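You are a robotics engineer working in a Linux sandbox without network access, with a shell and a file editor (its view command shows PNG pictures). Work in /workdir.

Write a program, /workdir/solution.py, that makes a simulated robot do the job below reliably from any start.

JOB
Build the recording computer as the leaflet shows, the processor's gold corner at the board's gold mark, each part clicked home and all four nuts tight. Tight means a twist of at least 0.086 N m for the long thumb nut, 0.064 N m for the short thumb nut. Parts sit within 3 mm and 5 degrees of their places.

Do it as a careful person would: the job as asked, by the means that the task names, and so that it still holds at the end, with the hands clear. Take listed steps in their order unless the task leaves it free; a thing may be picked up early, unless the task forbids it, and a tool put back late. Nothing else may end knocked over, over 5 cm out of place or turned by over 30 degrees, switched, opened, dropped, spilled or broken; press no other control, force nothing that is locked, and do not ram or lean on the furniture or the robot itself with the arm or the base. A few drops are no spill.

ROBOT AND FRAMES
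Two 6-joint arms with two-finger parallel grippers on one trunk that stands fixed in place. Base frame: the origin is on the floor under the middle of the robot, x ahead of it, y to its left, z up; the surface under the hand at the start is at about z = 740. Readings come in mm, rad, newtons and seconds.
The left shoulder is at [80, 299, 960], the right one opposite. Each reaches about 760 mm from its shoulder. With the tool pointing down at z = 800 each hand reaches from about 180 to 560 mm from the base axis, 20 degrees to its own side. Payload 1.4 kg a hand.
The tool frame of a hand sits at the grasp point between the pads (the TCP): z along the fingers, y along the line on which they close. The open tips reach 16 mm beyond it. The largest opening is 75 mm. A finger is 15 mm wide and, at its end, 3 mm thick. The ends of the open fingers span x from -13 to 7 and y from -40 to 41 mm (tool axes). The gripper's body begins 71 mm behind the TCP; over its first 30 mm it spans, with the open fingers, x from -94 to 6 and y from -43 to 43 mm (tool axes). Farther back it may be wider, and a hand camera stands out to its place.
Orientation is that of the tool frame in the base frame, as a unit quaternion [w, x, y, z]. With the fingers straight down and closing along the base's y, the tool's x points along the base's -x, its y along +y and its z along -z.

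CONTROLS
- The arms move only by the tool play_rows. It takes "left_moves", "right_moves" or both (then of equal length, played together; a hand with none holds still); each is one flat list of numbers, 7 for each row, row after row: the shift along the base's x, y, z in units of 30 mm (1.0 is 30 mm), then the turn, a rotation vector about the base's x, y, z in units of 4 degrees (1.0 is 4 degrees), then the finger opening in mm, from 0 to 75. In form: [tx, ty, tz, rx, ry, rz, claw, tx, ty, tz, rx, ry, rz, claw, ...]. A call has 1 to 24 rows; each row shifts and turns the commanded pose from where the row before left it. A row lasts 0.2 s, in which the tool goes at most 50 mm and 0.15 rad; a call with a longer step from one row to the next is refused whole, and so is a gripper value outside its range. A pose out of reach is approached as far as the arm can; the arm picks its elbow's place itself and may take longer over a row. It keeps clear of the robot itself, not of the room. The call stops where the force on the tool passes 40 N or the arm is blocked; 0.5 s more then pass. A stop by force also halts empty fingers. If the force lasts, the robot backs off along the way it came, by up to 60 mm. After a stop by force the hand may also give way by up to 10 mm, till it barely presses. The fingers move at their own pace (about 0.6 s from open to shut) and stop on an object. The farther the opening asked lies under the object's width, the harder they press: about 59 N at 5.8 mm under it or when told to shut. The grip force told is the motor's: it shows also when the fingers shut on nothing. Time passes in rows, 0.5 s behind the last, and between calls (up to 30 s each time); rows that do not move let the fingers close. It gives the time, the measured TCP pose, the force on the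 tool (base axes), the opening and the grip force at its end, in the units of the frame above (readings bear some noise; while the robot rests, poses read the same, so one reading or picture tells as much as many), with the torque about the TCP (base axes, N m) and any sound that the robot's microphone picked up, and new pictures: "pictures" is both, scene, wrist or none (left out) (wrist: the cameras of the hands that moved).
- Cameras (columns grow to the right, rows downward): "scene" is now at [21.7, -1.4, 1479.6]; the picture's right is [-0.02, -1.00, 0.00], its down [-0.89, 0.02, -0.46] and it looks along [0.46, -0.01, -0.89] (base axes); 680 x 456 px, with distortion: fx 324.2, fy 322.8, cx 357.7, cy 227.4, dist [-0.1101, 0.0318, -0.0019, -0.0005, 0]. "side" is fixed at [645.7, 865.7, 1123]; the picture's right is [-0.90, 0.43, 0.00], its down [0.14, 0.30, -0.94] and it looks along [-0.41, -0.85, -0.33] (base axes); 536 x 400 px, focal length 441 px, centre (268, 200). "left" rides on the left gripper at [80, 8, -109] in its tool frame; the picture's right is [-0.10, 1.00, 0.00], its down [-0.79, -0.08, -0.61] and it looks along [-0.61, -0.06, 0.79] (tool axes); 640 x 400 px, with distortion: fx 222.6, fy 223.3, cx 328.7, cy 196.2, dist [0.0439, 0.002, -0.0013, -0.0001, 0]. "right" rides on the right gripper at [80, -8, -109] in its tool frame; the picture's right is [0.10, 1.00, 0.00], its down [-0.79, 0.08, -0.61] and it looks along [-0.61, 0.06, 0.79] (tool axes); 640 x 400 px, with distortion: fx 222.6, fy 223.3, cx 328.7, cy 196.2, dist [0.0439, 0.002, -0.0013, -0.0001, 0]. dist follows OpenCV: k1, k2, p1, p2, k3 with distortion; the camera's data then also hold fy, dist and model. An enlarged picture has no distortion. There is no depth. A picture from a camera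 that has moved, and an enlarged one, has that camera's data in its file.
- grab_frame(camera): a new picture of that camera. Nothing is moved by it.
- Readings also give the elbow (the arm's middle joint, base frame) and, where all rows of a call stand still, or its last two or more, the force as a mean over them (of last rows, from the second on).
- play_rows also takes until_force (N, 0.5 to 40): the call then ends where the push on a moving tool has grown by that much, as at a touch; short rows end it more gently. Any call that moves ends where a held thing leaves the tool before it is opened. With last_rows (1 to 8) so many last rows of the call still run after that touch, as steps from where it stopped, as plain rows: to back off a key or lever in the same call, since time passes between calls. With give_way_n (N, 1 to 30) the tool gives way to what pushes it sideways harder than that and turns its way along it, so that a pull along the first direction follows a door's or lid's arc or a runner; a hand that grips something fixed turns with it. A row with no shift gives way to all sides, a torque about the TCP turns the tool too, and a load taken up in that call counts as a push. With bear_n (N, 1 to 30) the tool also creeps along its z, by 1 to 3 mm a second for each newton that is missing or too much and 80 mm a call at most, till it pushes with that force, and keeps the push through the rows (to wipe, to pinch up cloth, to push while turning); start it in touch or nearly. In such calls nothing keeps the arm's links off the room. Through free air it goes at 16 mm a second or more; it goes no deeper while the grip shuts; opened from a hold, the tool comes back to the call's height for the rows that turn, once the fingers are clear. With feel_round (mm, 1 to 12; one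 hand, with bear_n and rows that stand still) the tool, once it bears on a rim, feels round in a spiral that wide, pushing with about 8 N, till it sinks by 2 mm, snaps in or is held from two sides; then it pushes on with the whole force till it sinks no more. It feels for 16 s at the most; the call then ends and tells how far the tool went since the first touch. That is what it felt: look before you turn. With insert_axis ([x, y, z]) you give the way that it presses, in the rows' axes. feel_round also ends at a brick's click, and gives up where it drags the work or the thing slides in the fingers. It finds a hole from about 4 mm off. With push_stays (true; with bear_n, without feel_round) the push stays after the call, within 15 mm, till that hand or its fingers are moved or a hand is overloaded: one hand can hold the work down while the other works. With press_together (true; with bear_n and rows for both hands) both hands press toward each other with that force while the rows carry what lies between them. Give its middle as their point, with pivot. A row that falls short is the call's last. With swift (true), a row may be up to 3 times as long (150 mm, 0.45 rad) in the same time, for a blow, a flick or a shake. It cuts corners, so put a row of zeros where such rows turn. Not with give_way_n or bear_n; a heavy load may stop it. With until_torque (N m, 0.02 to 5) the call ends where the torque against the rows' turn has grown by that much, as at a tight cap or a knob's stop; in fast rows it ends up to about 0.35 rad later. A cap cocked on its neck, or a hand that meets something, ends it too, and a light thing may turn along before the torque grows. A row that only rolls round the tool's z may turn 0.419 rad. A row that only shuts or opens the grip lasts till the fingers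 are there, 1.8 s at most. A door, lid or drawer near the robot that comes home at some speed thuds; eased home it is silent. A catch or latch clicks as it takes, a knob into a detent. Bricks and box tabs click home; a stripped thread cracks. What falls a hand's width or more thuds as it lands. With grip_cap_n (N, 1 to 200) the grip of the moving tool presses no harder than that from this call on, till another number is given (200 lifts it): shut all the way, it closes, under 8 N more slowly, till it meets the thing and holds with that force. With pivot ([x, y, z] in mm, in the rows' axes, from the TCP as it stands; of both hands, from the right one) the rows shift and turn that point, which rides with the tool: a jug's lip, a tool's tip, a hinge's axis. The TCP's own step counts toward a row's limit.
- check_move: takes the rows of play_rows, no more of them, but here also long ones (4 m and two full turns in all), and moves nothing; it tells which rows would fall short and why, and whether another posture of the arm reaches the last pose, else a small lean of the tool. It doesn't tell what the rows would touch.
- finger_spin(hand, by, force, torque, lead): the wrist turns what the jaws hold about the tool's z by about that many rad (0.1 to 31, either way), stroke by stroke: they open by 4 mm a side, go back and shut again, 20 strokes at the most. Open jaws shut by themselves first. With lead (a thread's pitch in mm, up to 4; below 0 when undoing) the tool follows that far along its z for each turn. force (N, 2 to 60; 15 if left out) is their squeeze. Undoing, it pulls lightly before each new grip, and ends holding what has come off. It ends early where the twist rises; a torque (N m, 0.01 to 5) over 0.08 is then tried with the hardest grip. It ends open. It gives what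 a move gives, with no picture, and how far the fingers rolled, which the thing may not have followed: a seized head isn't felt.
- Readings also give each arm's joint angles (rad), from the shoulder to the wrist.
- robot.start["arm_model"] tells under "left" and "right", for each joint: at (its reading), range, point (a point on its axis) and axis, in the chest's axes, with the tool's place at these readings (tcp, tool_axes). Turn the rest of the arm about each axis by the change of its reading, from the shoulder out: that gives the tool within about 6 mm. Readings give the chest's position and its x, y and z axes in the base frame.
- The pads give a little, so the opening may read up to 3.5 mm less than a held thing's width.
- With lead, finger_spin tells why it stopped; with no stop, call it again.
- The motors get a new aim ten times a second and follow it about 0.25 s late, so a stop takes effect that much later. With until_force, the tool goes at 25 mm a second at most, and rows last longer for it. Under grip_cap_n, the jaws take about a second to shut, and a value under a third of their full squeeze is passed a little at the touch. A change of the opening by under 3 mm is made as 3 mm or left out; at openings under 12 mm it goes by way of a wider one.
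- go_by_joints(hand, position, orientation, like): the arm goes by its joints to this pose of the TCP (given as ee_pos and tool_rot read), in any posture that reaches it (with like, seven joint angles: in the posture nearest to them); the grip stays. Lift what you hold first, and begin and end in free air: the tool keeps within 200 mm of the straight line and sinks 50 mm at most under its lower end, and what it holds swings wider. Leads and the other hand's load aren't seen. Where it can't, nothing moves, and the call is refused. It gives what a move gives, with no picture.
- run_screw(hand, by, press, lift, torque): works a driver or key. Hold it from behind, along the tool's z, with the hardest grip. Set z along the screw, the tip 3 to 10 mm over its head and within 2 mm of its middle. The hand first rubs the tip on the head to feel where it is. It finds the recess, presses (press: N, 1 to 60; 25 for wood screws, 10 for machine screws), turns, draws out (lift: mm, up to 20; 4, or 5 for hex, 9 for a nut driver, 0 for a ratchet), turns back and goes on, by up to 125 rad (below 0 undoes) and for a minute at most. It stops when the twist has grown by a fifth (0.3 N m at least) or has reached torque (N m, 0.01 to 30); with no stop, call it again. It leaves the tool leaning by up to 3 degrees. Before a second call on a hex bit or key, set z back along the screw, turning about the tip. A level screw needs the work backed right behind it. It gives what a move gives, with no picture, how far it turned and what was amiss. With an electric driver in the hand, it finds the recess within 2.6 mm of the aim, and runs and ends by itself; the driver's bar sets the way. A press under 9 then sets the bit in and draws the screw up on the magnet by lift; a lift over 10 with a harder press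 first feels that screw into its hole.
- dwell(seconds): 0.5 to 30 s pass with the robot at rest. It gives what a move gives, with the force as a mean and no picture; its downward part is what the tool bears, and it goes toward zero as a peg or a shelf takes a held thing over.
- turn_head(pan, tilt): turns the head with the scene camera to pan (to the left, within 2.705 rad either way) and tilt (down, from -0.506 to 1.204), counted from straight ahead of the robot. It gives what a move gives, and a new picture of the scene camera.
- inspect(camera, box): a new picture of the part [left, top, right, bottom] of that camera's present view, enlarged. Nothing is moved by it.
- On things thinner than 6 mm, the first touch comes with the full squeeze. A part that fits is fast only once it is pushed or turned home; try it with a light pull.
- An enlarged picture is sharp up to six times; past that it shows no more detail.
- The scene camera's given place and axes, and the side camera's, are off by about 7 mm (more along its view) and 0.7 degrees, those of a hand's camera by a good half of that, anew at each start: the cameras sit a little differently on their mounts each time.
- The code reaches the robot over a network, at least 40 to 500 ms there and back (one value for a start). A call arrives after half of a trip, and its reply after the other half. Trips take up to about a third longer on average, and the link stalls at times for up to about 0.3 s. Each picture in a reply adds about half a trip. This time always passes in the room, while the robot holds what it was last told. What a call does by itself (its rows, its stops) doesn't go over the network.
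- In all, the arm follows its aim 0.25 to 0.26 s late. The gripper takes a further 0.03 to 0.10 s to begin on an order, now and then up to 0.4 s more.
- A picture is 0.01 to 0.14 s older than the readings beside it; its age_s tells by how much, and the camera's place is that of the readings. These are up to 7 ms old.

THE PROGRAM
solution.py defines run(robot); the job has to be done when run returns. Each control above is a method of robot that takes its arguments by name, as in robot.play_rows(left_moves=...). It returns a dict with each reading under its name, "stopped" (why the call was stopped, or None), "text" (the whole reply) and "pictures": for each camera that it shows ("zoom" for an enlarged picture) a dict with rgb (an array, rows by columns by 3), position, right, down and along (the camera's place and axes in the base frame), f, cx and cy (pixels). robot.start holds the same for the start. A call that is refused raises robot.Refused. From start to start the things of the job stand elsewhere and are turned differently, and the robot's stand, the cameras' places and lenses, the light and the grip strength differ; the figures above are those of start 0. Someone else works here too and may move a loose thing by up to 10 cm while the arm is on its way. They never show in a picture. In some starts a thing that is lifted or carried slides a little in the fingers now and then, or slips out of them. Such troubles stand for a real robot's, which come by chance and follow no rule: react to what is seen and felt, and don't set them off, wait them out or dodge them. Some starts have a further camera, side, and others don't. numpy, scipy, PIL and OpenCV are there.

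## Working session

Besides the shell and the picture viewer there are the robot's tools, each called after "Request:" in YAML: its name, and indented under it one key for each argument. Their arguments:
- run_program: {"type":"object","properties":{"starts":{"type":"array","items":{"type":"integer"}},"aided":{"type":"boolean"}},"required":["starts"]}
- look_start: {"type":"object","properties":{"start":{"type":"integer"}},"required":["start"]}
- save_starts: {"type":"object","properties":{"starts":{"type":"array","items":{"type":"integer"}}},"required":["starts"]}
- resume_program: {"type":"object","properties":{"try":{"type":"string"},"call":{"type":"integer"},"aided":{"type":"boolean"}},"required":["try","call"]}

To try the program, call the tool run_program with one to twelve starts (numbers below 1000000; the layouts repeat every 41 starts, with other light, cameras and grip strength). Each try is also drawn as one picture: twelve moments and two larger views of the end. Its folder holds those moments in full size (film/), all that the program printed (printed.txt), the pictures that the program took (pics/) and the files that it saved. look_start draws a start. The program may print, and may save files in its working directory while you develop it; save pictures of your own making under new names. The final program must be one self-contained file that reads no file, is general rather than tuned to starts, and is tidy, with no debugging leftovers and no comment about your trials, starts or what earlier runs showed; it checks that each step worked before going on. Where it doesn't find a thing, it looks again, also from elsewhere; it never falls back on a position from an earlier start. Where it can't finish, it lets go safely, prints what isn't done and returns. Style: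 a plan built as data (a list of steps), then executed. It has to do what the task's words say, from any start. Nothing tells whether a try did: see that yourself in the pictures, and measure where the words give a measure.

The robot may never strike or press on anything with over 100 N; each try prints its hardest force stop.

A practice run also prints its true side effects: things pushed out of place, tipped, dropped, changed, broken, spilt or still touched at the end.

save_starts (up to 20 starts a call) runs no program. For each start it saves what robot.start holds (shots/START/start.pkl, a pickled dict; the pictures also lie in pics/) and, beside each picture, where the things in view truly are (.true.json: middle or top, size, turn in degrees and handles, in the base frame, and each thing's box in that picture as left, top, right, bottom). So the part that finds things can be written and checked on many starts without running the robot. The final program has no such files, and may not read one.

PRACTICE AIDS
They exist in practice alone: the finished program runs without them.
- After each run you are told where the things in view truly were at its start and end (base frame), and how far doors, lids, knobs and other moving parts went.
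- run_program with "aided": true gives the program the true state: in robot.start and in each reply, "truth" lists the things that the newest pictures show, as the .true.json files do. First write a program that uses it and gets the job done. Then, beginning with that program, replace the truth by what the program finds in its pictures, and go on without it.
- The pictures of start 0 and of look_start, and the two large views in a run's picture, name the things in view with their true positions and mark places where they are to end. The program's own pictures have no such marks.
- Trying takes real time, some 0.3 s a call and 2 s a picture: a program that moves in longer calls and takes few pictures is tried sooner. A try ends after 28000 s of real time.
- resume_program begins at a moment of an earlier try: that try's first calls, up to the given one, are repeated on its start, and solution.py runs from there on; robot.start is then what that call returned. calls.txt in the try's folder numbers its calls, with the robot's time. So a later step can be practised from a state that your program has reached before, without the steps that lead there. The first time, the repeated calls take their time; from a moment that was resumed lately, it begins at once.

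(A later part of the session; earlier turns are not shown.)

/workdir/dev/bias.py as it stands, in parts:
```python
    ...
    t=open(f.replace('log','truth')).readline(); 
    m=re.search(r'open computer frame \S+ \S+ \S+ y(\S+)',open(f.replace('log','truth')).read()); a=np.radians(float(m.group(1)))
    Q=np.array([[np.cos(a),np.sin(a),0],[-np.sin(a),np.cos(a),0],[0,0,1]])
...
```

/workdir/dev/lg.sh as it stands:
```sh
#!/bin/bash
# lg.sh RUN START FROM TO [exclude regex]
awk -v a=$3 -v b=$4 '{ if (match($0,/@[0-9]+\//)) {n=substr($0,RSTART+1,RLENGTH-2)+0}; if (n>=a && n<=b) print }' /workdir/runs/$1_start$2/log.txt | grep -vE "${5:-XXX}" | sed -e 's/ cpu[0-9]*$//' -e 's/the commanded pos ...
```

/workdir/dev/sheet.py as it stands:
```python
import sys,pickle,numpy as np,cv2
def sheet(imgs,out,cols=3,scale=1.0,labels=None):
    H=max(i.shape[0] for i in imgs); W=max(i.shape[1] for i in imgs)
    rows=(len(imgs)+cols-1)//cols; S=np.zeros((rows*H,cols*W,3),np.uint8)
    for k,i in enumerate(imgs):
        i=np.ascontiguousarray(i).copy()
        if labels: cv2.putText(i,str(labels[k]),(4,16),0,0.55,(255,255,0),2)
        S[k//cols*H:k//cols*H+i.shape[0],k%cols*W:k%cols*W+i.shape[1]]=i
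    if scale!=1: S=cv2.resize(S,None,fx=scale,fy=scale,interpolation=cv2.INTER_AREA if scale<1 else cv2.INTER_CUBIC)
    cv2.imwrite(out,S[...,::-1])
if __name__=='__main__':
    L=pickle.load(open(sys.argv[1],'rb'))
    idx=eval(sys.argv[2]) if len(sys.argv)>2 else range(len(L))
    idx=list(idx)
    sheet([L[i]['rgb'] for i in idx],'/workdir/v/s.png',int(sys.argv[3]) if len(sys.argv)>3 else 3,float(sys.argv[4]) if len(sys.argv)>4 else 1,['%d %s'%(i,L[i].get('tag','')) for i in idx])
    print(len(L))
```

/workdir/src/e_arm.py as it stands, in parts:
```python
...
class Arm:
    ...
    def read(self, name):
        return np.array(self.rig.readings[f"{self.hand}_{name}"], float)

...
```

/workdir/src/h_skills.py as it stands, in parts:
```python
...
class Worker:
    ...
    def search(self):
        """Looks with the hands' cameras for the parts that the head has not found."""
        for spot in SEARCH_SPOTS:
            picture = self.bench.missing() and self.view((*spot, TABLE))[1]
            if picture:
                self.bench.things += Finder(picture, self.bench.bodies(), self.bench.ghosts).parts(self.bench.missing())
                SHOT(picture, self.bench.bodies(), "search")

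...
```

```bash
cd /workdir; W=150 dev/lg.sh 035 11 502 640 "look|frame|travel|views|press (3|6|12|16|24) " | head -70; grep -E "^(5[4-9][0-9]|6[0-9][0-9]) " runs/035_start11/truth.txt | awk '{print}' | sed -e 's/open computer //' | python3 -c "
import sys,re
for l in sys.stdin:
    n=l.split()[0]; p=[x for x in l.split(';') if 'memory' in x and re.search(r'\[3[5-9]',x)]
    print(n,[x.replace(' memory stick ','') for x in p][-1:])
" | head -20
```

```text
===== click in memory stick 2 @502/811
route 1.7 ['l15', 'l15'] @502/811
 sight memory stick [((0.82), (0.83))] 6.5 [0.1 -0.1 -0.0|-0.2 0.1 0.2]
 sight memory stick [((0.79), (0.82))] 6.5 [-0.5 -0.0 -0.2|-0.3 -0.1 -0.0]
 approach 22 20.6 [-0.6 -0.1 1.2] [0.1 0.2 -0.3|-0.6 1.6 -0.6]
 grip left 6.2 6.6 F [-0.5 0.3 0.4] [-0.0 -0.1 0.1|-0.3 -0.2 -0.6] @516/836
 hold 0.81 0.80 [0.0 0.1 0.0|-0.9 0.1 -0.2] [0.0 0.1 0.0|-0.9 0.1 -0.2]
 hold 0.81 0.84 [0.1 -0.0 -0.2|-0.7 0.1 -0.1] [0.1 -0.2 0.1|-0.9 -0.3 0.3]
 miss 12.34 [-0.4 -0.1 0.6|-2.8 -1.9 29.4]
 hold 0.80 0.82 [-0.0 -0.1 0.2|-0.9 -0.2 0.2] [0.0 -1.6 0.1|-1.4 -0.2 -3.1]
 miss 1.00 [0.2 -0.0 -0.4|0.6 0.1 -1.4]
 lower h 6.0 F [-2.7 2.1 1.9] [-0.3 -0.3 0.2] [-0.1 0.2 -0.3|-0.7 -0.1 6.0] @543/867
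 press 9 [-2.3 3.5 7.1] [ 0.3 -0.7 0.1] [0.0 0.8 -0.1|-1.0 0.9 2.1]
 press 20 [ 1.6 -1.1 17.9] [ 0.6 0.6 -0.6] [0.6 0.6 -0.1|-1.5 1.6 -1.7]
 press 28 [ 2.4 -1.8 27.9] [ 0.6 1.5 -0.8] [0.8 0.4 -0.1|-3.8 5.0 -6.6]
 hold 0.82 0.83 [0.0 1.9 0.0|0.7 -0.1 -1.5] [0.0 2.6 0.1|1.0 -0.1 -0.3]
 miss 12.23 [-0.3 1.7 -0.3|0.0 -0.5 28.5]
 hold 0.79 0.82 [0.0 1.5 0.1|0.5 -0.1 -1.1] [0.0 2.6 0.1|1.1 -0.1 -0.3]
 miss 1.76 [0.1 -0.3 0.2|-0.8 -1.1 -0.4]
 lower h 6.9 F [-1.5 0.9 1.6] [ 0.1 -0.5 0.2] [0.0 -0.1 -0.2|0.4 0.0 6.9] @576/909
 press 9 [-1.6 2.6 8.7] [ 0.2 -0.1 -0.5] [-0.1 0.4 0.1|-0.1 1.1 2.8]
 press 20 [ 1.6 -0.7 20. ] [1.3 2.6 0.1] [0.2 0.4 0.0|-0.9 2.3 -0.9]
 press 28 [ 0.7 -1.5 27.4] [ 1.2 2.3 -0.4] [0.7 0.9 0.0|-3.2 4.8 -5.5]
 hold 0.79 0.80 [0.1 1.5 -0.0|0.7 -0.1 -0.7] [0.1 3.3 -0.0|3.2 -0.0 -2.3]
 miss 11.98 [-0.2 1.8 0.2|0.6 0.4 27.5]
 hold 0.78 0.80 [-0.0 1.9 -0.0|0.8 0.0 -0.4] [-0.0 2.4 -0.0|1.1 -0.0 0.4]
 miss 0.50 [0.3 0.3 0.1|0.1 0.3 -0.2]
 lower h 5.4 F [-2.3 3.8 0.4] [-0.3 -0.2 0.3] [-0.2 -0.2 0.2|-0.1 0.7 5.4] @605/949
 press 9 [-3.1 3. 9. ] [ 0.7 -0.2 -0.1] [-0.1 0.3 -0.1|-1.2 0.9 2.2]
 press 20 [ 1.8 -1.9 18.6] [ 1.1 3.3 -0.1] [0.1 0.4 -0.0|-1.6 2.5 -1.5]
 press 28 [ 1.7 -1.3 27.2] [1.7 2.5 0.2] [0.8 0.7 0.0|-3.5 6.0 -7.1]
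 hold 0.75 0.82 [0.0 1.1 -0.0|0.5 -0.0 -2.1] [0.1 3.0 -0.0|1.6 -0.1 -0.6]
 miss 12.12 [0.1 1.4 -0.2|-3.0 -0.2 27.7]
 hold 0.59 0.81 [0.1 0.5 0.2|-1.5 0.0 -1.3] [-0.1 0.7 0.1|2.3 0.1 2.3] SLIP
 miss 1.79 [0.2 -0.4 -0.2|-1.1 -0.4 -2.2]
 lower h 7.1 F [-2.2 1.4 4.6] [0.9 0.3 0.1] [-0.0 0.4 0.3|-0.1 0.1 7.1] @633/988
 press 9 [ 1.3 -2.8 11.7] [ 1.1 0.7 -0.1] [-0.2 0.5 0.3|0.1 1.4 4.9]
 press 20 [ 0.5 1. 21.2] [ 0.5 3. -0.6] [-0.2 0.9 0.3|-2.3 3.2 0.6]
 press 28 [ 0.6 -2.2 27.3] [ 1.2 2.4 -0.9] [0.6 1.4 0.3|-4.3 6.3 -6.6]
540 ['[375.0, -111.0, 786.0] y-86.0 t0']
541 ['[375.0, -111.0, 786.0] y-86.0 t0']
542 ['[375.0, -111.0, 786.0] y-86.0 t0']
543 ['[375.0, -111.0, 786.0] y-86.0 t0']
544 ['[375.0, -111.0, 786.0] y-86.0 t0']
545 ['[375.0, -111.0, 786.0] y-86.0 t0']
546 ['[375.0, -111.0, 786.0] y-86.0 t0']
547 ['[375.0, -111.0, 786.0] y-86.0 t0']
548 ['[375.0, -111.0, 786.0] y-86.0 t0']
549 ['[375.0, -111.0, 786.0] y-86.0 t0']
550 ['[375.0, -111.0, 786.0] y-86.0 t0']
551 ['[375.0, -111.0, 786.0] y-86.0 t0']
552 ['[375.0, -111.0, 786.0] y-86.0 t0']
553 ['[375.0, -111.0, 786.0] y-86.0 t0']
554 ['[375.0, -111.0, 786.0] y-86.0 t0']
555 ['[375.0, -111.0, 786.0] y-86.0 t0']
556 ['[375.0, -111.0, 786.0] y-86.0 t0']
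557 ['[375.0, -111.0, 786.0] y-86.0 t0']
558 ['[375.0, -111.0, 786.0] y-86.0 t0']
559 ['[375.0, -111.0, 786.0] y-86.0 t0']
```

```bash
cd /workdir; sed -n 1,200p exp/stick.py | cut -c1-190 | grep -vE "^\s*$" | sed -n 8,40p; grep -h RESULT runs/032_start*/log.txt | awk '{print $2,$3, ($0 ~ /snap/)}' | sort | uniq -c
```

```text
        c=apply(inv(G)@arm.pose@arm.hold,[(0,s*66.7,0),(0,-s*66.7,0)])
        LOG('  st',v,tag,'low',c[0]-(0,s*66.7,0),'high',c[1]+(0,s*66.7,0),'F',R@arm.read('force'),'T',10*R@arm.read('wrist_torque'),'s',s,w.rig.sounds)
    ax,ay=G[:3,0],G[:3,1]
    def play(tag,A,B,n,fx=0,fy=0):
        rows=[arm.command_for(nudged(A,step_to(A,B)*(k+1)/n),(fx*np.sin(PI*(k+1)/2)*ax+fy*np.sin(PI*k/2)*ay)*(k<n-1)) for k in range(n)]
        r=arm.play(rows); log(tag+(' STOP' if r['stopped'] else ''),B)
    if v=='plain':
        play('down',P(h=9),P(h=-1.5),5)
    elif v=='dither':
        play('down',P(h=9),P(h=2.5),3)
        play('dith',P(h=2.5),P(h=1),13,2.5,2.5)
        play('end',P(h=1),P(h=-1.5),2)
    else:
        t=4 if v=='tilt4d' else 2.5; f=2.5*v.endswith('d')
        A=P(dy=-2.5,h=8.5,tilt=t); w.move(arm,A,6,0.5); log('over',A)
        B=P(dy=-2.5,h=1.5,tilt=t); play('down',A,B,4)
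        if f: play('dith',B,B,9,f)
        C=P(dy=3,h=1.5,tilt=t); play('slide',B,C,4)
        D=P(dy=2,h=1.5); play('level',C,D,9,0.6*f)
        play('end',D,P(dy=0.3,h=-1.5),3)
    return arm.pose[2,3]-P()[2,3]
def run(robot):
    w,_=RESUME(robot,lambda spy: Worker(spy,[s.kind for s in PLAN]),PLAN); n=int(os.getcwd().split('start')[-1])
    w.prepare(); V=['plain','dither','tilt','tiltd','tilt4d']; rng=np.random.default_rng(n)
    for i,step in enumerate([s for s in PLAN if s.kind is MEMORY][n%2:][:3]):
        try:
            LOG('=====',step.name); arm,seat=w.fetch(step); thing=arm.held
            order=list(rng.permutation(V))[:3]; real=V[1+(n+i)%4]
            for k,v in enumerate(order+[real]*2):
                G=w.align(arm,seat,step.rise); w.rig.sounds=''
                h=trial(w,arm,G,v); LOG('RESULT',v,'%.1f'%h,'tilt %.0f'%np.degrees(np.arccos(-arm.pose[2,2])),w.rig.sounds)
                if k>=3 and h<4.5 and 'snap' not in w.rig.sounds: w.press(arm,G,22); LOG('PRESSED',v,w.rig.sounds)
                if 'snap' in w.rig.sounds: break
      1 dither 2.5 1
      1 dither 2.7 0
      1 dither 2.9 0
      1 dither 3.1 0
      1 dither 3.5 0
      3 dither 3.7 0
      1 dither 3.8 0
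      1 dither 3.9 0
      1 dither 4.0 0
      1 dither 4.2 0
      1 dither 4.3 0
      1 dither 4.4 0
      1 dither 4.5 0
      1 dither 4.6 0
      1 plain 0.8 1
      1 plain 3.6 0
      1 plain 3.8 0
      3 plain 4.0 0
      3 plain 4.1 0
      1 plain 4.2 0
      1 plain 4.3 0
      1 plain 4.4 0
      1 plain 5.3 0
      1 tilt 2.3 0
      1 tilt 2.7 0
      1 tilt 2.8 0
      1 tilt 3.1 0
      1 tilt 3.2 0
      3 tilt 3.3 0
      3 tilt 3.4 0
      1 tilt 3.5 0
      2 tilt 3.7 0
      1 tilt 3.8 0
      3 tilt 3.9 0
      2 tilt 4.0 0
      1 tilt 4.2 0
      2 tilt 4.3 0
      1 tilt 4.6 0
      1 tilt 4.9 0
      2 tilt 5.0 0
      1 tilt 5.2 0
      1 tilt4d 2.7 0
      1 tilt4d 3.3 0
      1 tilt4d 3.4 0
      1 tilt4d 3.5 0
      2 tilt4d 3.6 0
      2 tilt4d 3.7 0
      1 tilt4d 3.8 0
      1 tilt4d 3.9 0
      1 tilt4d 4.1 0
      1 tilt4d 4.3 0
      1 tilt4d 4.5 0
      1 tilt4d 4.6 0
      1 tilt4d 4.9 0
      1 tilt4d 5.2 0
      1 tilt4d 5.6 0
      1 tiltd 2.2 0
      1 tiltd 2.8 0
      4 tiltd 3.1 0
      1 tiltd 3.2 0
      1 tiltd 3.4 0
      2 tiltd 3.6 0
      1 tiltd 3.7 0
      1 tiltd 3.8 0
      2 tiltd 4.1 0
      1 tiltd 4.2 0
      2 tiltd 4.3 0
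      1 tiltd 4.4 0
      1 tiltd 4.6 0
      1 tiltd 4.7 0
      1 tiltd 4.9 0
      1 tiltd 5.1 0
      1 tiltd 5.7 0
```

```bash
cd /workdir; cat > dev/t_press.py <<'EOF'
import sys,re,glob,numpy as np
run=sys.argv[1]; pat=sys.argv[2]
for f in sorted(glob.glob('runs/%s_start*/log.txt'%run),key=lambda f:int(re.findall(r'start(\d+)',f)[0])):
    s=re.findall(r'start(\d+)',f)[0]
    if len(sys.argv)>3 and not re.fullmatch(sys.argv[3],s): continue
    for st in re.split(r'(?m)^===== ',open(f).read())[1:]:
        L=st.split('\n')
        if not re.search(pat,L[0]): continue
        cur=None; k=0
        for l in L[1:]+['  miss']:
            if l.startswith('route'): r=re.findall(r"'(\w+)'",l)[-1:]
            if l.startswith('  hold'): hold=l
            if l.startswith('  miss') and cur:
                k+=1
                if k<5 or '*' in cur: print(cur)
                cur=None
            if l.startswith(' lower'):
                v=re.findall(r'\[([^\]]*\|[^\]]*)\]',l)[0]
                cur='%s/%s %s @%s [%s] h:'%(s,L[0].split(' @')[0][-1],r[0],re.findall(r'@(\d+)',l)[0],v)
            if l.startswith('  press') and cur:
                cur+=' '+re.findall(r'\|[^\]]* ([-\d.]+)\]',l)[0]+'*'*('snap' in l)
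EOF
python dev/t_press.py 035 memory "1[1-9]"
```

```text
11/4 l15 @490 [-0.2 -0.3 -0.0|0.9 0.1 5.7] h: 5.3 4.1 1.8 -1.7*
11/2 l15 @543 [-0.1 0.2 -0.3|-0.7 -0.1 6.0] h: 4.2 3.4 2.1 0.8 -0.6 -1.7 -3.7 -6.6
11/2 l15 @576 [0.0 -0.1 -0.2|0.4 0.0 6.9] h: 6.4 5.3 2.8 1.3 0.3 -0.9 -2.2 -5.5
11/2 l15 @605 [-0.2 -0.2 0.2|-0.1 0.7 5.4] h: 4.7 4.0 2.2 1.4 -0.0 -1.5 -3.8 -7.1
11/2 l15 @633 [-0.0 0.4 0.3|-0.1 0.1 7.1] h: 6.5 5.4 4.9 3.2 2.1 0.6 -2.0 -6.6
11/2 l15 @685 [0.2 -0.4 -0.1|-0.2 -0.3 7.3] h: 7.0 5.2 3.7 0.7*
11/1 l0 @728 [0.2 -0.0 -0.2|-1.4 -0.2 6.6] h: 6.6 5.3 3.9 3.0 -0.8*
11/3 l0 @771 [-0.1 -0.3 0.2|-0.5 0.7 6.3] h: 6.1 5.2 3.8 3.1 -0.2*
12/3 l45 @586 [-0.2 -0.3 0.0|1.8 0.3 6.6] h: 6.5 6.1 4.4
12/3 l44 @607 [-0.3 -0.3 0.3|1.7 0.1 6.6] h: 6.2 5.4 4.1
12/1 l30 @667 [-0.1 -0.5 -0.0|1.1 0.3 5.8] h: 5.5 3.7 3.1 0.8 0.7 -1.5 -4.7 -5.1
12/1 l30 @689 [-0.4 -0.4 0.0|0.6 -0.5 5.8] h: 5.1 5.0 3.2 2.3 -0.8*
12/2 l0 @739 [-0.1 -0.0 -0.1|-0.2 0.3 6.2] h: 6.1 5.2 3.1 2.1 -1.1*
12/4 l15 @801 [0.1 0.1 0.3|0.5 -0.5 4.8] h: 4.7 3.5 2.3 1.6 0.5 -0.9 -1.7 -5.6
12/4 l15 @831 [-0.2 -0.0 -0.2|-1.0 0.6 5.0] h: 4.6 4.0 3.3 2.8 1.3 -0.2 -2.1 -4.6
12/4 l15 @854 [0.5 -0.4 0.1|0.5 -0.2 4.4] h: 4.3 3.3 3.2 2.8 1.1 0.1 -1.8 -4.7
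12/4 l15 @876 [0.4 0.2 0.3|-0.6 -0.0 4.7] h: 4.0 3.6 2.9 2.4 2.0 -0.2 -3.6 -4.4
12/4 l15 @934 [0.1 0.2 -0.1|-0.2 1.1 4.6] h: 3.5 2.0 -1.2*
12/4 l0 @984 [-0.0 0.1 0.2|-0.1 0.4 6.6] h: 6.3 5.5 3.9 3.1 -1.0*
13/4 l45 @645 [0.1 -0.9 0.0|1.2 0.6 5.9] h: 5.4 2.6 0.5 -3.4*
13/2 l30 @697 [-0.2 -0.3 -0.0|-0.2 -0.4 6.0] h: 4.6 3.3 1.3 -0.3 -3.7*
13/1 l15 @742 [0.4 0.2 0.1|-0.1 -0.1 6.9] h: 6.5 5.9 3.9 3.2 1.5 0.2 -1.5 -4.0
13/1 l15 @766 [-0.4 -0.1 -0.0|-0.0 0.4 7.9] h: 7.4 6.5 4.5 3.7 2.3 -0.8*
13/3 l0 @813 [0.0 0.0 0.0|-0.1 0.5 7.0] h: 6.5 4.4 3.7 2.4 -1.6*
14/4 l30 @549 [-0.4 -0.1 0.1|0.6 0.4 5.1] h: 4.8 3.5 1.4 -1.0 -4.7*
14/2 l30 @602 [0.1 -0.1 -0.2|0.2 0.4 5.2] h: 3.9 1.7 0.7 -1.2 -4.4*
14/1 l15 @649 [0.2 0.0 -0.2|-0.3 -0.4 6.1] h: 5.9 4.6 3.0 -0.1*
14/3 l15 @695 [0.2 0.1 -0.2|1.1 -0.1 6.4] h: 6.0 5.0 3.4 -0.4*
15/4 l30 @515 [0.2 0.0 0.1|0.8 0.2 5.9] h: 4.8 3.9 0.9 -3.0*
15/2 l30 @576 [0.1 -0.2 -0.1|0.9 0.3 6.1] h: 5.2 2.9 1.4 0.6 -1.8 -3.8 -6.1 -6.8
15/2 l30 @609 [0.1 0.0 0.1|0.4 0.8 6.0] h: 3.9 3.4 1.9 -0.8 -2.5 -4.0 -5.7 -12.3
15/2 l30 @634 [-0.0 -0.1 -0.1|-1.0 0.8 4.2] h: 4.0 2.5 1.3 0.5 -1.0 -3.1 -5.1 -10.1
15/2 l30 @659 [-0.2 -0.2 -0.1|0.6 0.7 6.4] h: 5.9 3.4 3.1 1.7 -0.4 -1.7 -4.1 -8.1
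15/2 l30 @1308 [0.3 -0.1 0.0|0.7 0.3 7.2] h: 6.4 5.2 2.7 0.1*
15/1 l15 @1347 [-0.1 0.1 0.1|-0.3 0.2 6.7] h: 5.5 5.3 2.7 1.9 -2.0*
15/3 l0 @1396 [0.1 -0.0 0.1|-0.9 -1.0 5.6] h: 5.2 3.8 2.5 1.6 -2.0*
16/3 l15 @535 [-0.2 0.0 -0.3|-0.1 -1.7 6.7] h: 6.8 4.7 2.9 2.0 1.1 1.0 -1.6 -2.2
16/3 l15 @559 [0.1 0.3 0.4|0.1 0.6 6.2] h: 5.2 3.7 2.3 0.8 -0.6*
16/1 l15 @606 [-0.1 -0.3 -0.3|0.4 0.6 6.2] h: 6.6 5.0 4.2 2.8 -0.3*
16/2 l15 @648 [-0.0 -0.0 0.2|-0.5 -0.3 5.9] h: 5.6 5.4 3.6 1.0 -1.9*
17/4 l0 @496 [0.1 -0.1 0.4|-0.1 -0.2 5.9] h: 5.5 4.1 2.6 0.6*
17/2 l0 @537 [-0.1 -0.3 -0.1|-0.4 0.5 5.7] h: 5.4 4.1 3.2 0.1*
17/1 l15 @587 [0.1 0.1 -0.1|-0.9 0.3 6.5] h: 6.0 5.2 4.5 2.7 1.1 0.5 -1.1 -2.3
17/1 l15 @616 [0.1 -0.3 0.1|-1.0 -0.5 5.0] h: 4.9 3.9 2.0 1.2 0.6 -0.2 -1.3 -4.4
17/1 l15 @637 [-0.2 -0.0 0.0|-1.1 -0.7 5.4] h: 4.3 3.2 2.8 2.1 0.5 -0.0 -1.5 -4.4
17/1 l15 @669 [0.2 -0.1 0.1|0.4 0.2 5.3] h: 5.3 4.4 3.0 1.6 0.2 -0.5 -2.3 -4.5
17/1 l15 @773 [0.0 -0.3 0.1|0.2 -0.5 6.4] h: 5.6 4.7 3.5 0.6*
17/3 l15 @828 [0.1 -0.2 -0.1|-0.2 -0.4 5.9] h: 5.6 4.6 2.6 2.0 -1.0*
18/3 r45 @554 [0.3 0.2 0.0|0.1 0.3 5.4] h: 4.3 2.4 -0.0 -2.3 -4.5 -7.8 -11.6*
18/1 r60 @625 [-0.1 -0.1 0.1|0.2 0.1 7.5] h: 6.4 4.3 1.5 -0.7 -4.9*
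18/2 l15 @671 [-0.0 0.3 0.2|0.4 0.7 5.8] h: 4.9 3.8 1.6 0.5 -2.3*
18/4 l15 @722 [0.3 0.2 -0.2|-0.7 0.6 5.3] h: 3.4 2.7 0.6 -1.9*
19/3 l0 @561 [-0.3 0.2 0.1|-1.2 0.2 6.7] h: 6.4 5.1 3.5 3.0 2.7 1.3 0.5 -0.1
19/3 l0 @586 [-0.0 0.0 -0.1|0.1 -0.6 5.7] h: 4.8 4.5 2.1 -1.2*
19/1 l15 @634 [0.1 0.0 0.0|0.2 -0.4 6.1] h: 5.5 4.4 3.3 -0.5*
19/2 l15 @679 [0.1 0.1 0.3|-0.2 0.7 5.4] h: 4.6 4.3 1.7 0.7 -0.8 -1.6 -4.4 -5.9
19/2 l15 @704 [0.0 -0.0 0.1|0.2 0.1 5.8] h: 5.6 4.0 2.4 1.1 -0.2 -1.2 -3.9 -6.0
19/4 l15 @761 [-0.2 0.1 -0.0|-0.2 0.3 6.7] h: 5.8 4.8 3.1 2.0 -2.9*
```

```bash
cd /workdir; W=160 dev/lg.sh 035 12 575 632 "look|frame|views" | head -48; grep -E "^(58[0-9]|59[0-9]) " runs/035_start12/texts.txt | cut -c1-260
```

```text
 lower h 6.6 F [-6. 0.7 9.3] [-0.4 -1.7 -0.3] [-0.2 -0.3 0.0|1.8 0.3 6.6] @586/1009
 press 3 [-1.9 1.8 5.1] [0. 0.4 0.1] [-0.2 -0.2 0.0|1.0 0.2 6.5]
 press 6 [ 2.3 -1. 2.5] [ 0.1 -1. -0.3] [-0.3 -0.1 -0.0|-0.3 0.1 6.1]
 press 9 [ 3.4 -0.9 6.3] [ 0.4 -1.6 0.8] [-0.9 0.2 -0.6|-4.1 -0.7 4.4] out of reach
TROUBLE Trouble the left arm did not get there: None @592/1019
route 4.5 ['l40', 'l44'] @592/1019
 travel left 14 [345.7 200. 838.7] tilt 44 @593/1019
TROUBLE Trouble the left arm did not get there: None @595/1025
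route 7.5 ['l36', 'l44'] @595/1025
 travel left 4 [345.7 200. 838.7] tilt 44 @596/1025
 hold 0.78 0.80 [-0.1 -1.1 -0.0|-1.4 0.1 2.4] [-0.2 -2.0 0.1|-1.6 0.1 2.9]
 miss 10.17 [0.5 0.1 0.3|-2.5 1.2 24.3]
 hold 0.75 0.76 [-0.1 -1.0 -0.0|-1.1 0.1 2.1] [-0.1 -1.7 -0.0|-1.0 0.1 2.8]
 miss 0.68 [-0.2 0.2 0.2|0.1 0.1 -0.6]
 lower h 6.6 F [-3.2 -0.9 3.5] [ 0.1 -1.3 0. ] [-0.3 -0.3 0.3|1.7 0.1 6.6] @607/1034
 press 3 [-2.6 -0.4 4.6] [-0.4 -1.6 -0.1] [-0.1 -0.2 0.1|1.2 0.1 6.2]
 press 6 [-1. 1.5 8.5] [-0.3 -1.5 -0.6] [0.1 0.1 -0.1|0.3 -1.0 5.4]
 press 9 [ 3.6 -1.2 5.1] [ 0.6 -3. 1. ] [-0.3 0.3 -0.4|-2.3 -1.2 4.1] out of reach
TROUBLE Trouble the left arm did not get there: None @613/1044
route 10.4 ['l40', 'l44'] @613/1044
 travel left 14 [345.6 200. 838.9] tilt 44 @614/1044
TROUBLE Trouble the left arm did not get there: None @616/1050
FAILED click in memory stick 3 @616/1050
 travel left 63 [ 260. -180. 843.6] tilt 17 @616/1050
 hold 0.76 0.80 [0.1 -0.7 0.1|0.3 0.0 0.8] [-0.0 -2.7 -0.0|-2.3 0.0 2.2]
 travel left 48 [ 215. 560. 1000.] tilt 9 @628/1074
===== click in memory stick 1 @631/1090
route 3.8 ['l30', 'l30'] @631/1090
 travel left 24 [448.3 394.8 819. ] tilt 30 @631/1090
 sight memory stick [((0.76), (0.77))] 6.5 [-0.4 -0.0 -0.2|-0.2 0.2 0.4]
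 sight memory stick [((0.73), (0.77))] 6.5 [-0.2 -0.1 0.1|-0.2 0.2 0.1]
 approach 17 20.6 [-1.9 -0.5 1.7] [-0.1 0.1 0.1|-1.5 0.3 -0.1]
589 left hand out of reach, approached as far as the arm can: row 5 (row 5: the arm would meet the robot's body; short by 15.0 mm and 0.052 rad)
592 left hand out of reach, approached as far as the arm can: row 1 (row 1: the arm would meet the robot's body; short by 15.0 mm and 0.052 rad)
```

```bash
cd /workdir; grep -h -B3 "did not get there" runs/035_start*/log.txt | grep -B1 "did not get" | grep -v "^--" | sed -e 's/ cpu[0-9]*$//' -e 's/  */ /g' | cut -c1-140 | paste - - | awk -F'\t' '{print $1, "=>", substr($2,index($2,"there")+6)}' | head -50
```

```text
 travel right 36 [ 543.7 -210. 815.4] tilt 15 @52/101 =>  stopped in row 12 (right hand): the force on the tool passed its limit at 46 N (the reading
 travel right 20 [ 540.8 -209.3 814.3] tilt 30 @55/112 =>  stopped in row 14 (right hand): the force on the tool passed its limit at 46 N (the reading
 press 9 [ 3.4 -0.9 6.3] [ 0.4 -1.6 0.8] [-0.9 0.2 -0.6|-4.1 -0.7 4.4] out of reach =>  None @592/1019
 travel left 14 [345.7 200. 838.7] tilt 44 @593/1019 =>  None @595/1025
 press 9 [ 3.6 -1.2 5.1] [ 0.6 -3. 1. ] [-0.3 0.3 -0.4|-2.3 -1.2 4.1] out of reach =>  None @613/1044
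 travel left 14 [345.6 200. 838.9] tilt 44 @614/1044 =>  None @616/1050
 press 9 [ 2. -2.6 10.8] [-0.4 -2.8 -0.2] [0.1 1.2 -0.2|-3.5 2.1 -1.2] heard: snap =>  None @941/1615
 lower h 10.1 F [-0.7 -1.3 7.2] [-3. 1.4 1.4] [0.8 -0.2 0.1|-0.8 2.7 10.1] @1324/2537 =>  None @1326/2540
 lower h 14.0 F [-2.6 -0.5 0.7] [-0.1 -0.1 0. ] [0.6 -0.3 0.0|-0.2 3.0 14.0] @1370/2606 =>  None @1372/2609
 lower h 14.3 F [-4.3 -0.6 0.7] [ 0.5 0.3 -0.5] [0.8 -0.0 0.5|-0.4 3.0 14.3] @1397/2647 =>  None @1399/2650
 press 28 [-1.5 0.8 4.7] [ 0.6 -1.9 0.1] [0.1 -3.1 0.5|5.0 -0.7 -0.1] stopped in row 5 (left hand): the force on the tool passed its limit a =>  None @1094/1585
 travel left 4 [508.1 -43. 830.6] tilt 34 @1095/1585 =>  None @1097/1590
 grip left 6.3 7 F [-2.1 0.4 0.2] [-0.2 -0.1 -0.1|-0.2 -1.6 0.3] @1319/2120 =>  out of reach @1322/2122
 grip left 6.3 7 F [-2.9 2.4 -0.5] [-0.5 -0.1 0.0|-1.0 -1.5 1.0] @1394/2242 =>  out of reach @1397/2244
 travel left 4 [ 478.5 -112.8 828.3] tilt 48 @709/1090 =>  None @711/1092
 travel left 44 [420. 12.9 962.1] tilt 56 @711/1092 =>  None @714/1114
 press 24 [-1.3 -0.3 10.6] [-0.5 20.9 0.2] [2.4 0.7 2.6|-3.4 6.2 5.9] stopped in row 3 (right hand): the force on the tool passed its limit  =>  None @870/1351
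 travel right 46 [ 334.7 -69. 1007.5] tilt 67 @870/1351 =>  None @873/1365
 miss 17.42 [-1.5 -0.9 0.6|3.4 -11.0 32.0] =>  None @1863/3004
 travel right 8 [374.8 105. 842.3] tilt 16 @1864/3004 =>  None @1866/3010
 travel right 2 [374.8 105. 842.3] tilt 16 @1867/3010 =>  None @1869/3014
 travel right 54 [357.7 103.6 852.6] tilt 30 @1901/3094 =>  None @1905/3109
 miss 15.16 [1.5 0.3 0.0|-0.7 8.1 31.8] =>  None @1948/3211
 miss 15.36 [2.2 -0.3 0.0|-0.1 8.9 30.7] =>  None @1955/3220
 miss 15.60 [2.0 -0.7 0.1|2.4 9.1 29.9] =>  None @1962/3228
 travel right 56 [312. 101.2 846. ] tilt 30 @2000/3311 =>  None @2004/3327
 sight short nut [((0.63), (0.76)), ((0.53), (0.65))] 0 [1.2 -2.0 -0.7|-4.8 0.1 -0.4] =>  None @1206/1803
```

```bash
cd /workdir; grep -E "^(109[0-7]) " runs/035_start15/texts.txt | cut -c1-400; echo; grep -E "^(132[0-6]|137[0-2]) " runs/035_start13/texts.txt | cut -c1-300; W=140 dev/lg.sh 035 13 1275 1326 "look|frame|views|sight" | tail -12; echo;  grep -E "^(132[0-2]) " runs/035_start17/texts.txt | cut -c1-300; grep -E "^(93[5-9]|94[01]) " runs/035_start12/texts.txt | cut -c1-300;  grep -E "^(120[3-6]) " runs/035_start9/texts.txt | cut -c1-300; cat runs/035_start*/texts.txt | grep -o "row [0-9]*: [a-z][^;]*;" | sed 's/row [0-9]*: //' | sort | uniq -c
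```

```text
1091 stopped in row 5 (left hand): the force on the tool passed its limit at 40 N (the readings are from after the stop); the commanded pose is now the measured one

1370 stopped in row 6 (right hand): the force on the tool changed by as much as was asked; the commanded pose now lies on the row's line, as far along as the tool got
 miss 12.80 [1.1 0.7 0.3|-3.5 4.1 28.8]
 hold 0.80 0.80 [0.1 1.0 -0.1|1.4 -0.0 1.4] [0.1 1.0 -0.1|1.4 -0.0 1.4]
 miss 1.25 [-0.2 0.1 0.1|-0.9 0.5 -0.7]
 lower h 17.4 F [ 0.3 -0.3 1.1] [-1. 0.6 0. ] [0.1 -0.0 -0.1|-0.1 1.7 17.4] @1318/2522
 lower h 17.7 F [ 4.1 -0.8 1.4] [-1.1 1.2 0.3] [0.8 0.2 -0.1|-0.2 3.2 17.7] @1319/2525
 press 3 [ 6. -0.9 3.1] [-1.9 1.3 -0.2] [-0.0 0.2 -0.1|0.6 1.4 16.8]
 press 6 [6.8 0.3 9. ] [-3.1 3.5 0.8] [-0.3 0.2 -0.4|0.3 0.7 15.1]
 press 9 [2.9 0.4 5.3] [-0.9 0.3 -0.2] [-0.6 0.3 -0.1|0.1 -0.0 11.1]
 lower h 13.2 F [-3.4 0.4 -2.1] [ 0.8 -0.1 0.4] [-0.1 -0.1 -0.1|-0.2 0.8 13.2] @1323/2535
 lower h 10.1 F [-0.7 -1.3 7.2] [-3. 1.4 1.4] [0.8 -0.2 0.1|-0.8 2.7 10.1] @1324/2537
TROUBLE Trouble the right arm did not get there: None @1326/2540
route 3.9 ['r27', 'r29'] @1326/2540

1321 right hand out of reach, approached as far as the arm can: row 1 (row 1: the arm would meet the other arm; short by 9.0 mm and 0.0 rad)
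937 heard: snap
1205 the right forearm leant on something, up to 27 N
1206 the right forearm leant on something, up to 20 N
      2 the arm would meet the other arm;
     10 the arm would meet the robot's body;
```

```bash
cd /workdir; ls runs/035_start8 | grep -v "^o" | head; sed -n '700,716p' runs/035_start8/calls.txt | cut -c1-200; W=140 dev/lg.sh 035 8 690 716 "look|frame|views|sight" | tail -16;  W=140 dev/lg.sh 035 12 925 945 "look|frame|views|sight" | tail -9; grep -E "^(70[0-9]|71[0-4]) " runs/035_start8/texts.txt | cut -c1-300
```

```text
calls.txt
film
film.png
log.txt
pics
printed.txt
solution.py
texts.txt
truth.txt
700 1070.5 s play_rows
701 1073.1 s play_rows
702 1075.8 s play_rows
703 1078.4 s play_rows
704 1081.1 s play_rows
705 1083.7 s play_rows
706 1086.4 s play_rows
707 1088.0 s play_rows
708 1089.5 s play_rows
709 1089.6 s inspect
710 1091.4 s play_rows
711 1092.2 s play_rows
712 1108.9 s play_rows
713 1113.5 s play_rows
714 1114.4 s play_rows
715 1126.4 s play_rows
716 1131.5 s play_rows
 press 6 [ 0.5 3.1 12.9] [ 0. -2.7 0.6] [-0.2 -2.8 -0.4|-0.8 0.4 5.8]
 press 9 [ 3. -1.3 16.8] [0.8 2.6 1.1] [0.1 -2.7 -0.3|-0.8 0.9 4.4]
 press 12 [ 0.2 0.4 19.7] [ 0.9 -4.3 1.7] [1.0 -2.5 -0.2|-1.7 2.8 1.2]
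 press 16 [-1.1 2.8 24.6] [-0.4 -3.4 0.9] [1.4 -2.4 -0.4|-2.4 2.5 -0.4]
 press 20 [ 4. -1.9 24.6] [0.8 1.1 0.9] [1.5 -2.0 -0.6|-4.3 3.8 -6.3]
 press 24 [ 1. -0.7 31.1] [ 0.7 -3.6 0.6] [1.9 -1.8 -0.6|-4.4 4.4 -8.9]
 press 28 [ 3.4 -2.2 35.3] [-0.1 -1.4 -0.8] [2.3 -2.2 -0.5|-5.1 4.1 -10.9]
 travel left 4 [ 478.5 -112.8 828.3] tilt 48 @709/1090
TROUBLE Trouble the left arm did not get there: None @711/1092
route 8.2 ['l42', 'la56', 'ra61', 'r60'] @711/1092
 travel left 44 [420. 12.9 962.1] tilt 56 @711/1092
TROUBLE Trouble the left arm did not get there: None @714/1114
route 8.3 ['l53', 'la63', 'ra37', 'r45'] @714/1114
 travel left 5 [418.6 12.5 961.6] tilt 63 @714/1114
 travel right 22 [ 418.9 -75.1 1014.3] tilt 38 @715/1126
 approach 20 20.6 [-2.2 -1.5 0.5] [0.0 -0.2 0.2|0.3 -1.1 0.1]
 lower h 4.6 F [-1.4 -0.2 10.2] [ 0.3 -2.5 0.1] [0.1 0.2 -0.1|-0.2 1.1 4.6] @934/1603
 press 3 [1. 0. 9.5] [-0.5 -2.8 0.3] [0.1 0.6 -0.1|-1.1 0.8 3.5]
 press 6 [-1.5 1. 14. ] [-0.8 -5.4 0.2] [0.2 0.6 -0.1|-1.7 2.0 2.0]
 press 9 [ 2. -2.6 10.8] [-0.4 -2.8 -0.2] [0.1 1.2 -0.2|-3.5 2.1 -1.2] heard: snap
TROUBLE Trouble the left arm did not get there: None @941/1615
route 0.0 ['l1', 'l0'] @941/1615
 travel left 26 [336.9 -9.7 837.7] tilt 1 @941/1615
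 approach 22 17.6 [-0.4 0.4 1.4] [0.2 -0.1 0.2|1.0 -0.0 1.5]
```

```bash
cd /workdir; for s in 8 9 10 11 12 13 14 15 16 17 18 19; do echo -n "$s: "; grep -o "cpu[0-9]*" runs/035_start$s/log.txt | tail -1 | tr '\n' ' '; stat -c %y runs/035_start$s/log.txt | cut -c12-19; done; W=170 dev/lg.sh 035 11 303 404 "frame|views|travel" | head -40
```

```text
8: cpu519 18:40:27
9: cpu261 17:44:17
10: cpu171 17:40:27
11: cpu326 17:44:26
12: cpu560 17:51:16
13: cpu346 17:49:56
14: cpu297 17:46:38
15: cpu243 17:59:25
16: cpu237 17:39:50
17: cpu300 17:45:19
18: cpu350 17:43:11
19: cpu201 17:46:10
===== screw on long nut 1 @303/535
route 0.0 ['r0', 'r0'] @303/535
 look right 1.8 5 83 True [-0.1 0.1 -0.1|-0.4 -0.4 -0.3]
 sight long nut [((0.76), (0.77)), ((0.77), (0.77))] 10 [-0.1 0.1 -12.1|-2.5 4.3 9.9]
 look right 1.2 5 104 True [-0.0 -0.1 -0.2|0.4 -0.3 0.2]
 sight long nut [((0.39), (0.43)), ((0.78), (0.8))] 10 [0.2 0.0 2.0|0.0 -0.2 -0.4]
 approach 15 34 [0. 0. 0.7] [-0.2 -0.1 0.1|-0.0 -0.6 0.6]
 grip right 18.7 20 F [-1. 0.4 1.7] [0.1 0.1 0.2|-0.7 -0.2 -1.0] @316/556
 hold 0.68 0.69 [-0.1 0.0 -0.0|-0.7 -0.0 0.0] [-0.1 0.4 -0.0|-0.8 0.1 0.6]
TROUBLE Astray the long nut has left the hand @320/560
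survey [('sound card', (0.58)), ('memory stick', (0.59)), ('card rack', (0.32)), ('pin board', (0.28))] missing ['short nut'] @345/567
route 3.0 ['r21', 'r60', 'r0', 'r0'] @345/567
 look right 2.0 6 54 True [-0.0 -0.1 -0.1|0.5 -0.1 -0.5]
 sight long nut [((0.13), (0.16)), ((0.15), (0.24))] 10 [0.0 2.0 5.0|8.2 11.2 10.1]
 seek long nut
TROUBLE Astray the long nut is not as it was seen @348/593
survey [('sound card', (0.58)), ('memory stick', (0.6)), ('card rack', (0.33)), ('pin board', (0.32))] missing ['short nut'] @372/605
route 6.1 ['l1', 'l8', 'l37', 'l45'] @372/605
 look left 2.7 8 48 True [0.0 -0.0 -0.0|0.1 -0.4 0.1]
 sight long nut [((0.21), (0.24)), ((0.15), (0.26))] 0 [-2.0 -8.6 10.1|1.6 -3.8 -0.0]
 seek long nut ((0.55), '[-2.6 0.7 -165.7|3.7 -138.3 -0.0]')
TROUBLE Astray the long nut is not as it was seen @375/633
survey [('sound card', (0.58)), ('card rack', (0.33)), ('pin board', (0.38))] missing ['short nut'] @399/646
route 2.8 ['l40', 'l45', 'l0', 'l0'] @399/646
 look left 2.6 8 5 False [0.0 0.0 0.0|0.0 0.0 0.0]
 look left 2.6 8 full 13 True [-0.0 0.0 0.1|-0.6 -0.5 0.1]
 sight long nut [((0.08), (0.17)), ((0.11), (0.17))] 10 [-0.3 -2.0 6.6|-7.8 -2.7 0.0]
 seek long nut
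TROUBLE Astray the long nut is not as it was seen @403/666
FAILED screw on long nut 1 @403/666
```

```bash
cd /workdir; ls runs/035_start11/o03[1-7]* | tr '\n' ' '; cat dev/sh.py | head -30; grep -E "^(31[89]|32[0-3]) " runs/035_start11/texts.txt; grep -E "^34[0-4] " runs/035_start11/truth.txt | tr ';' '\n' | grep -E "nut|pin" | sort -u
```

```text
runs/035_start11/o0311_2sight.jpg runs/035_start11/o0318_3hold.jpg runs/035_start11/o0345_4survey.jpg runs/035_start11/o0348_5sight.jpg runs/035_start11/o0348_6seek.jpg runs/035_start11/o0372_7survey.jpg runs/035_start11/o0375_8sight.jpg runs/035_start11/o0375_9seek.jpg import sys,glob,cv2
from sheet import sheet
fs=[f for p in sys.argv[3:] for f in sorted(glob.glob('/workdir/runs/'+p))]
sheet([cv2.imread(f)[...,::-1] for f in fs],'/workdir/v/s.png',int(sys.argv[1]),float(sys.argv[2]),[f.split('/')[-1][:-4] for f in fs])
320 stopped in row 4 (right hand): the held thing left the tool; the commanded pose is now the measured one
 long thumb nut [207.0, -334.0, 756.0] y104.0 t75
 long thumb nut [380.0, -59.0, 806.0] y131.0 t0
 short thumb nut [184.0, -397.0, 758.0] y-95.0 t0
 short thumb nut [382.0, -417.0, 748.0] y20.0 t0
```

View /workdir/runs/035_start11/o0345_4survey.jpg

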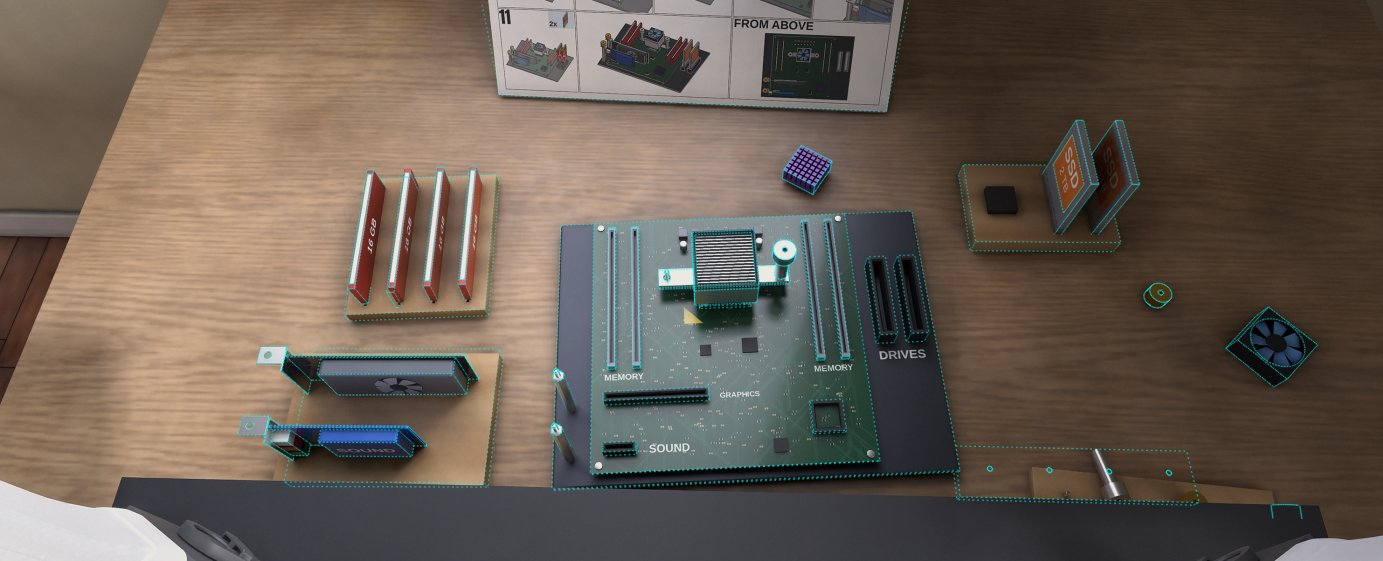

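```bash
cd /workdir; W=150 dev/lg.sh 035 13 0 470 "frame|views|travel|look|stroke|hold|miss|press" | grep -A30 "long nut 2" | head -34; ls runs/035_start13/o0{0[23],1[5-8],23,30}* | sed 's/.*\///' | tr '\n' ' '
```

```text
===== screw on long nut 2 @149/248
route 3.9 ['r44', 'r45', 'r15', 'r15'] @149/248
 sight long nut [((0.12), (0.2)), ((0.24), (0.38))] 10 [-2.1 5.3 14.7|14.4 8.6 -0.0]
 seek long nut ((0.61), '[3.4 7.8 -84.3|396.3 215.8 -0.0]')
TROUBLE Astray the long nut is not as it was seen @154/265
route 4.5 ['r46', 'r45', 'r15', 'r15'] @177/282
 sight long nut [((0.16), (0.23)), ((0.24), (0.27))] 10 [-4.6 9.5 10.8|2.6 -1.2 0.2]
 seek long nut ((0.59), '[1.1 0.6 59.8|-65.0 -47.6 -10.0]')
TROUBLE Astray the long nut is not as it was seen @180/313
route 4.0 ['r44', 'r45', 'r15', 'r15'] @203/323
 sight long nut [((0.29), (0.35)), ((0.21), (0.36))] 0 [-6.3 9.0 21.0|8.8 -12.4 -9.8]
 seek long nut ((0.6), '[3.5 8.5 -89.1|380.9 182.2 0.0]')
TROUBLE Astray the long nut is not as it was seen @206/354
route 4.4 ['r46', 'r45', 'r15', 'r15'] @229/373
 sight long nut [((0.32), (0.4)), ((0.25), (0.37))] 0 [-5.1 7.6 17.5|12.2 -11.0 -9.8]
 seek long nut
TROUBLE Astray the long nut is not as it was seen @232/406
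FAILED screw on long nut 2 @232/406
===== screw on long nut 1 @234/425
route 5.9 ['r1', 'r8', 'l37', 'l45'] @234/425
 sight long nut [((0.17), (0.22)), ((0.15), (0.21))] 0 [2.3 -6.9 -12.6|-3.9 -5.2 -0.0]
 seek long nut ((0.74), '[0.4 -0.9 -31.7|-42.2 184.4 -0.0]')
TROUBLE Astray the long nut is not as it was seen @237/433
route 0.1 ['l0', 'l0'] @260/442
 sight long nut [((0.77), (0.77)), ((0.37), (0.38))] 0 [0.1 0.1 10.3|0.2 0.1 -0.2]
 sight long nut [((0.76), (0.77)), ((0.33), (0.36))] 0 [0.0 0.0 -0.8|0.1 0.1 -0.2]
 approach 15 34 [-2. 2.3 1.1] [0.2 -0.0 -0.0|-0.2 0.1 0.5]
 grip left 18.6 20 F [-0.3 -2. 0.8] [0.2 -0.0 -0.0|-0.3 0.2 0.7] @277/494
 lower h 7.1 F [ 5.8 -5. 5.2] [0.4 1.5 0.1] [-0.2 -0.2 -0.1|1.0 0.2 7.1] @298/522
 lower h 4.0 F [-3.3 2.9 -2.1] [-0.2 0.3 0. ] [-0.3 1.6 0.0|-4.9 0.7 4.0] @302/532
 lower h -2.0 F [-4.1 2.6 -0.7] [-0.4 0.3 0.3] [-0.0 1.6 0.0|-5.6 2.1 -2.0] @303/534
 measure 0.34 [0.3 -0.5 -0.0|-1.4 3.2 0.3]
TROUBLE Astray the long nut is not in its seat @309/537
route 1.6 ['r30', 'r30'] @333/549
o0026_1survey.jpg o0154_1sight.jpg o0154_2seek.jpg o0177_3survey.jpg o0180_4sight.jpg o0180_5seek.jpg o0232_0sight.jpg o0232_1seek.jpg o0237_2sight.jpg o0237_3seek.jpg o0309_2measure.jpg o0309_3measure.jpg 
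```

```bash
cd /workdir/dev; python sh.py 2 0.55 '035_start13/o0026_1survey.jpg' '035_start13/o0154_[12]*.jpg' '035_start13/o0237_3seek.jpg'
```

```text
(no output)
```

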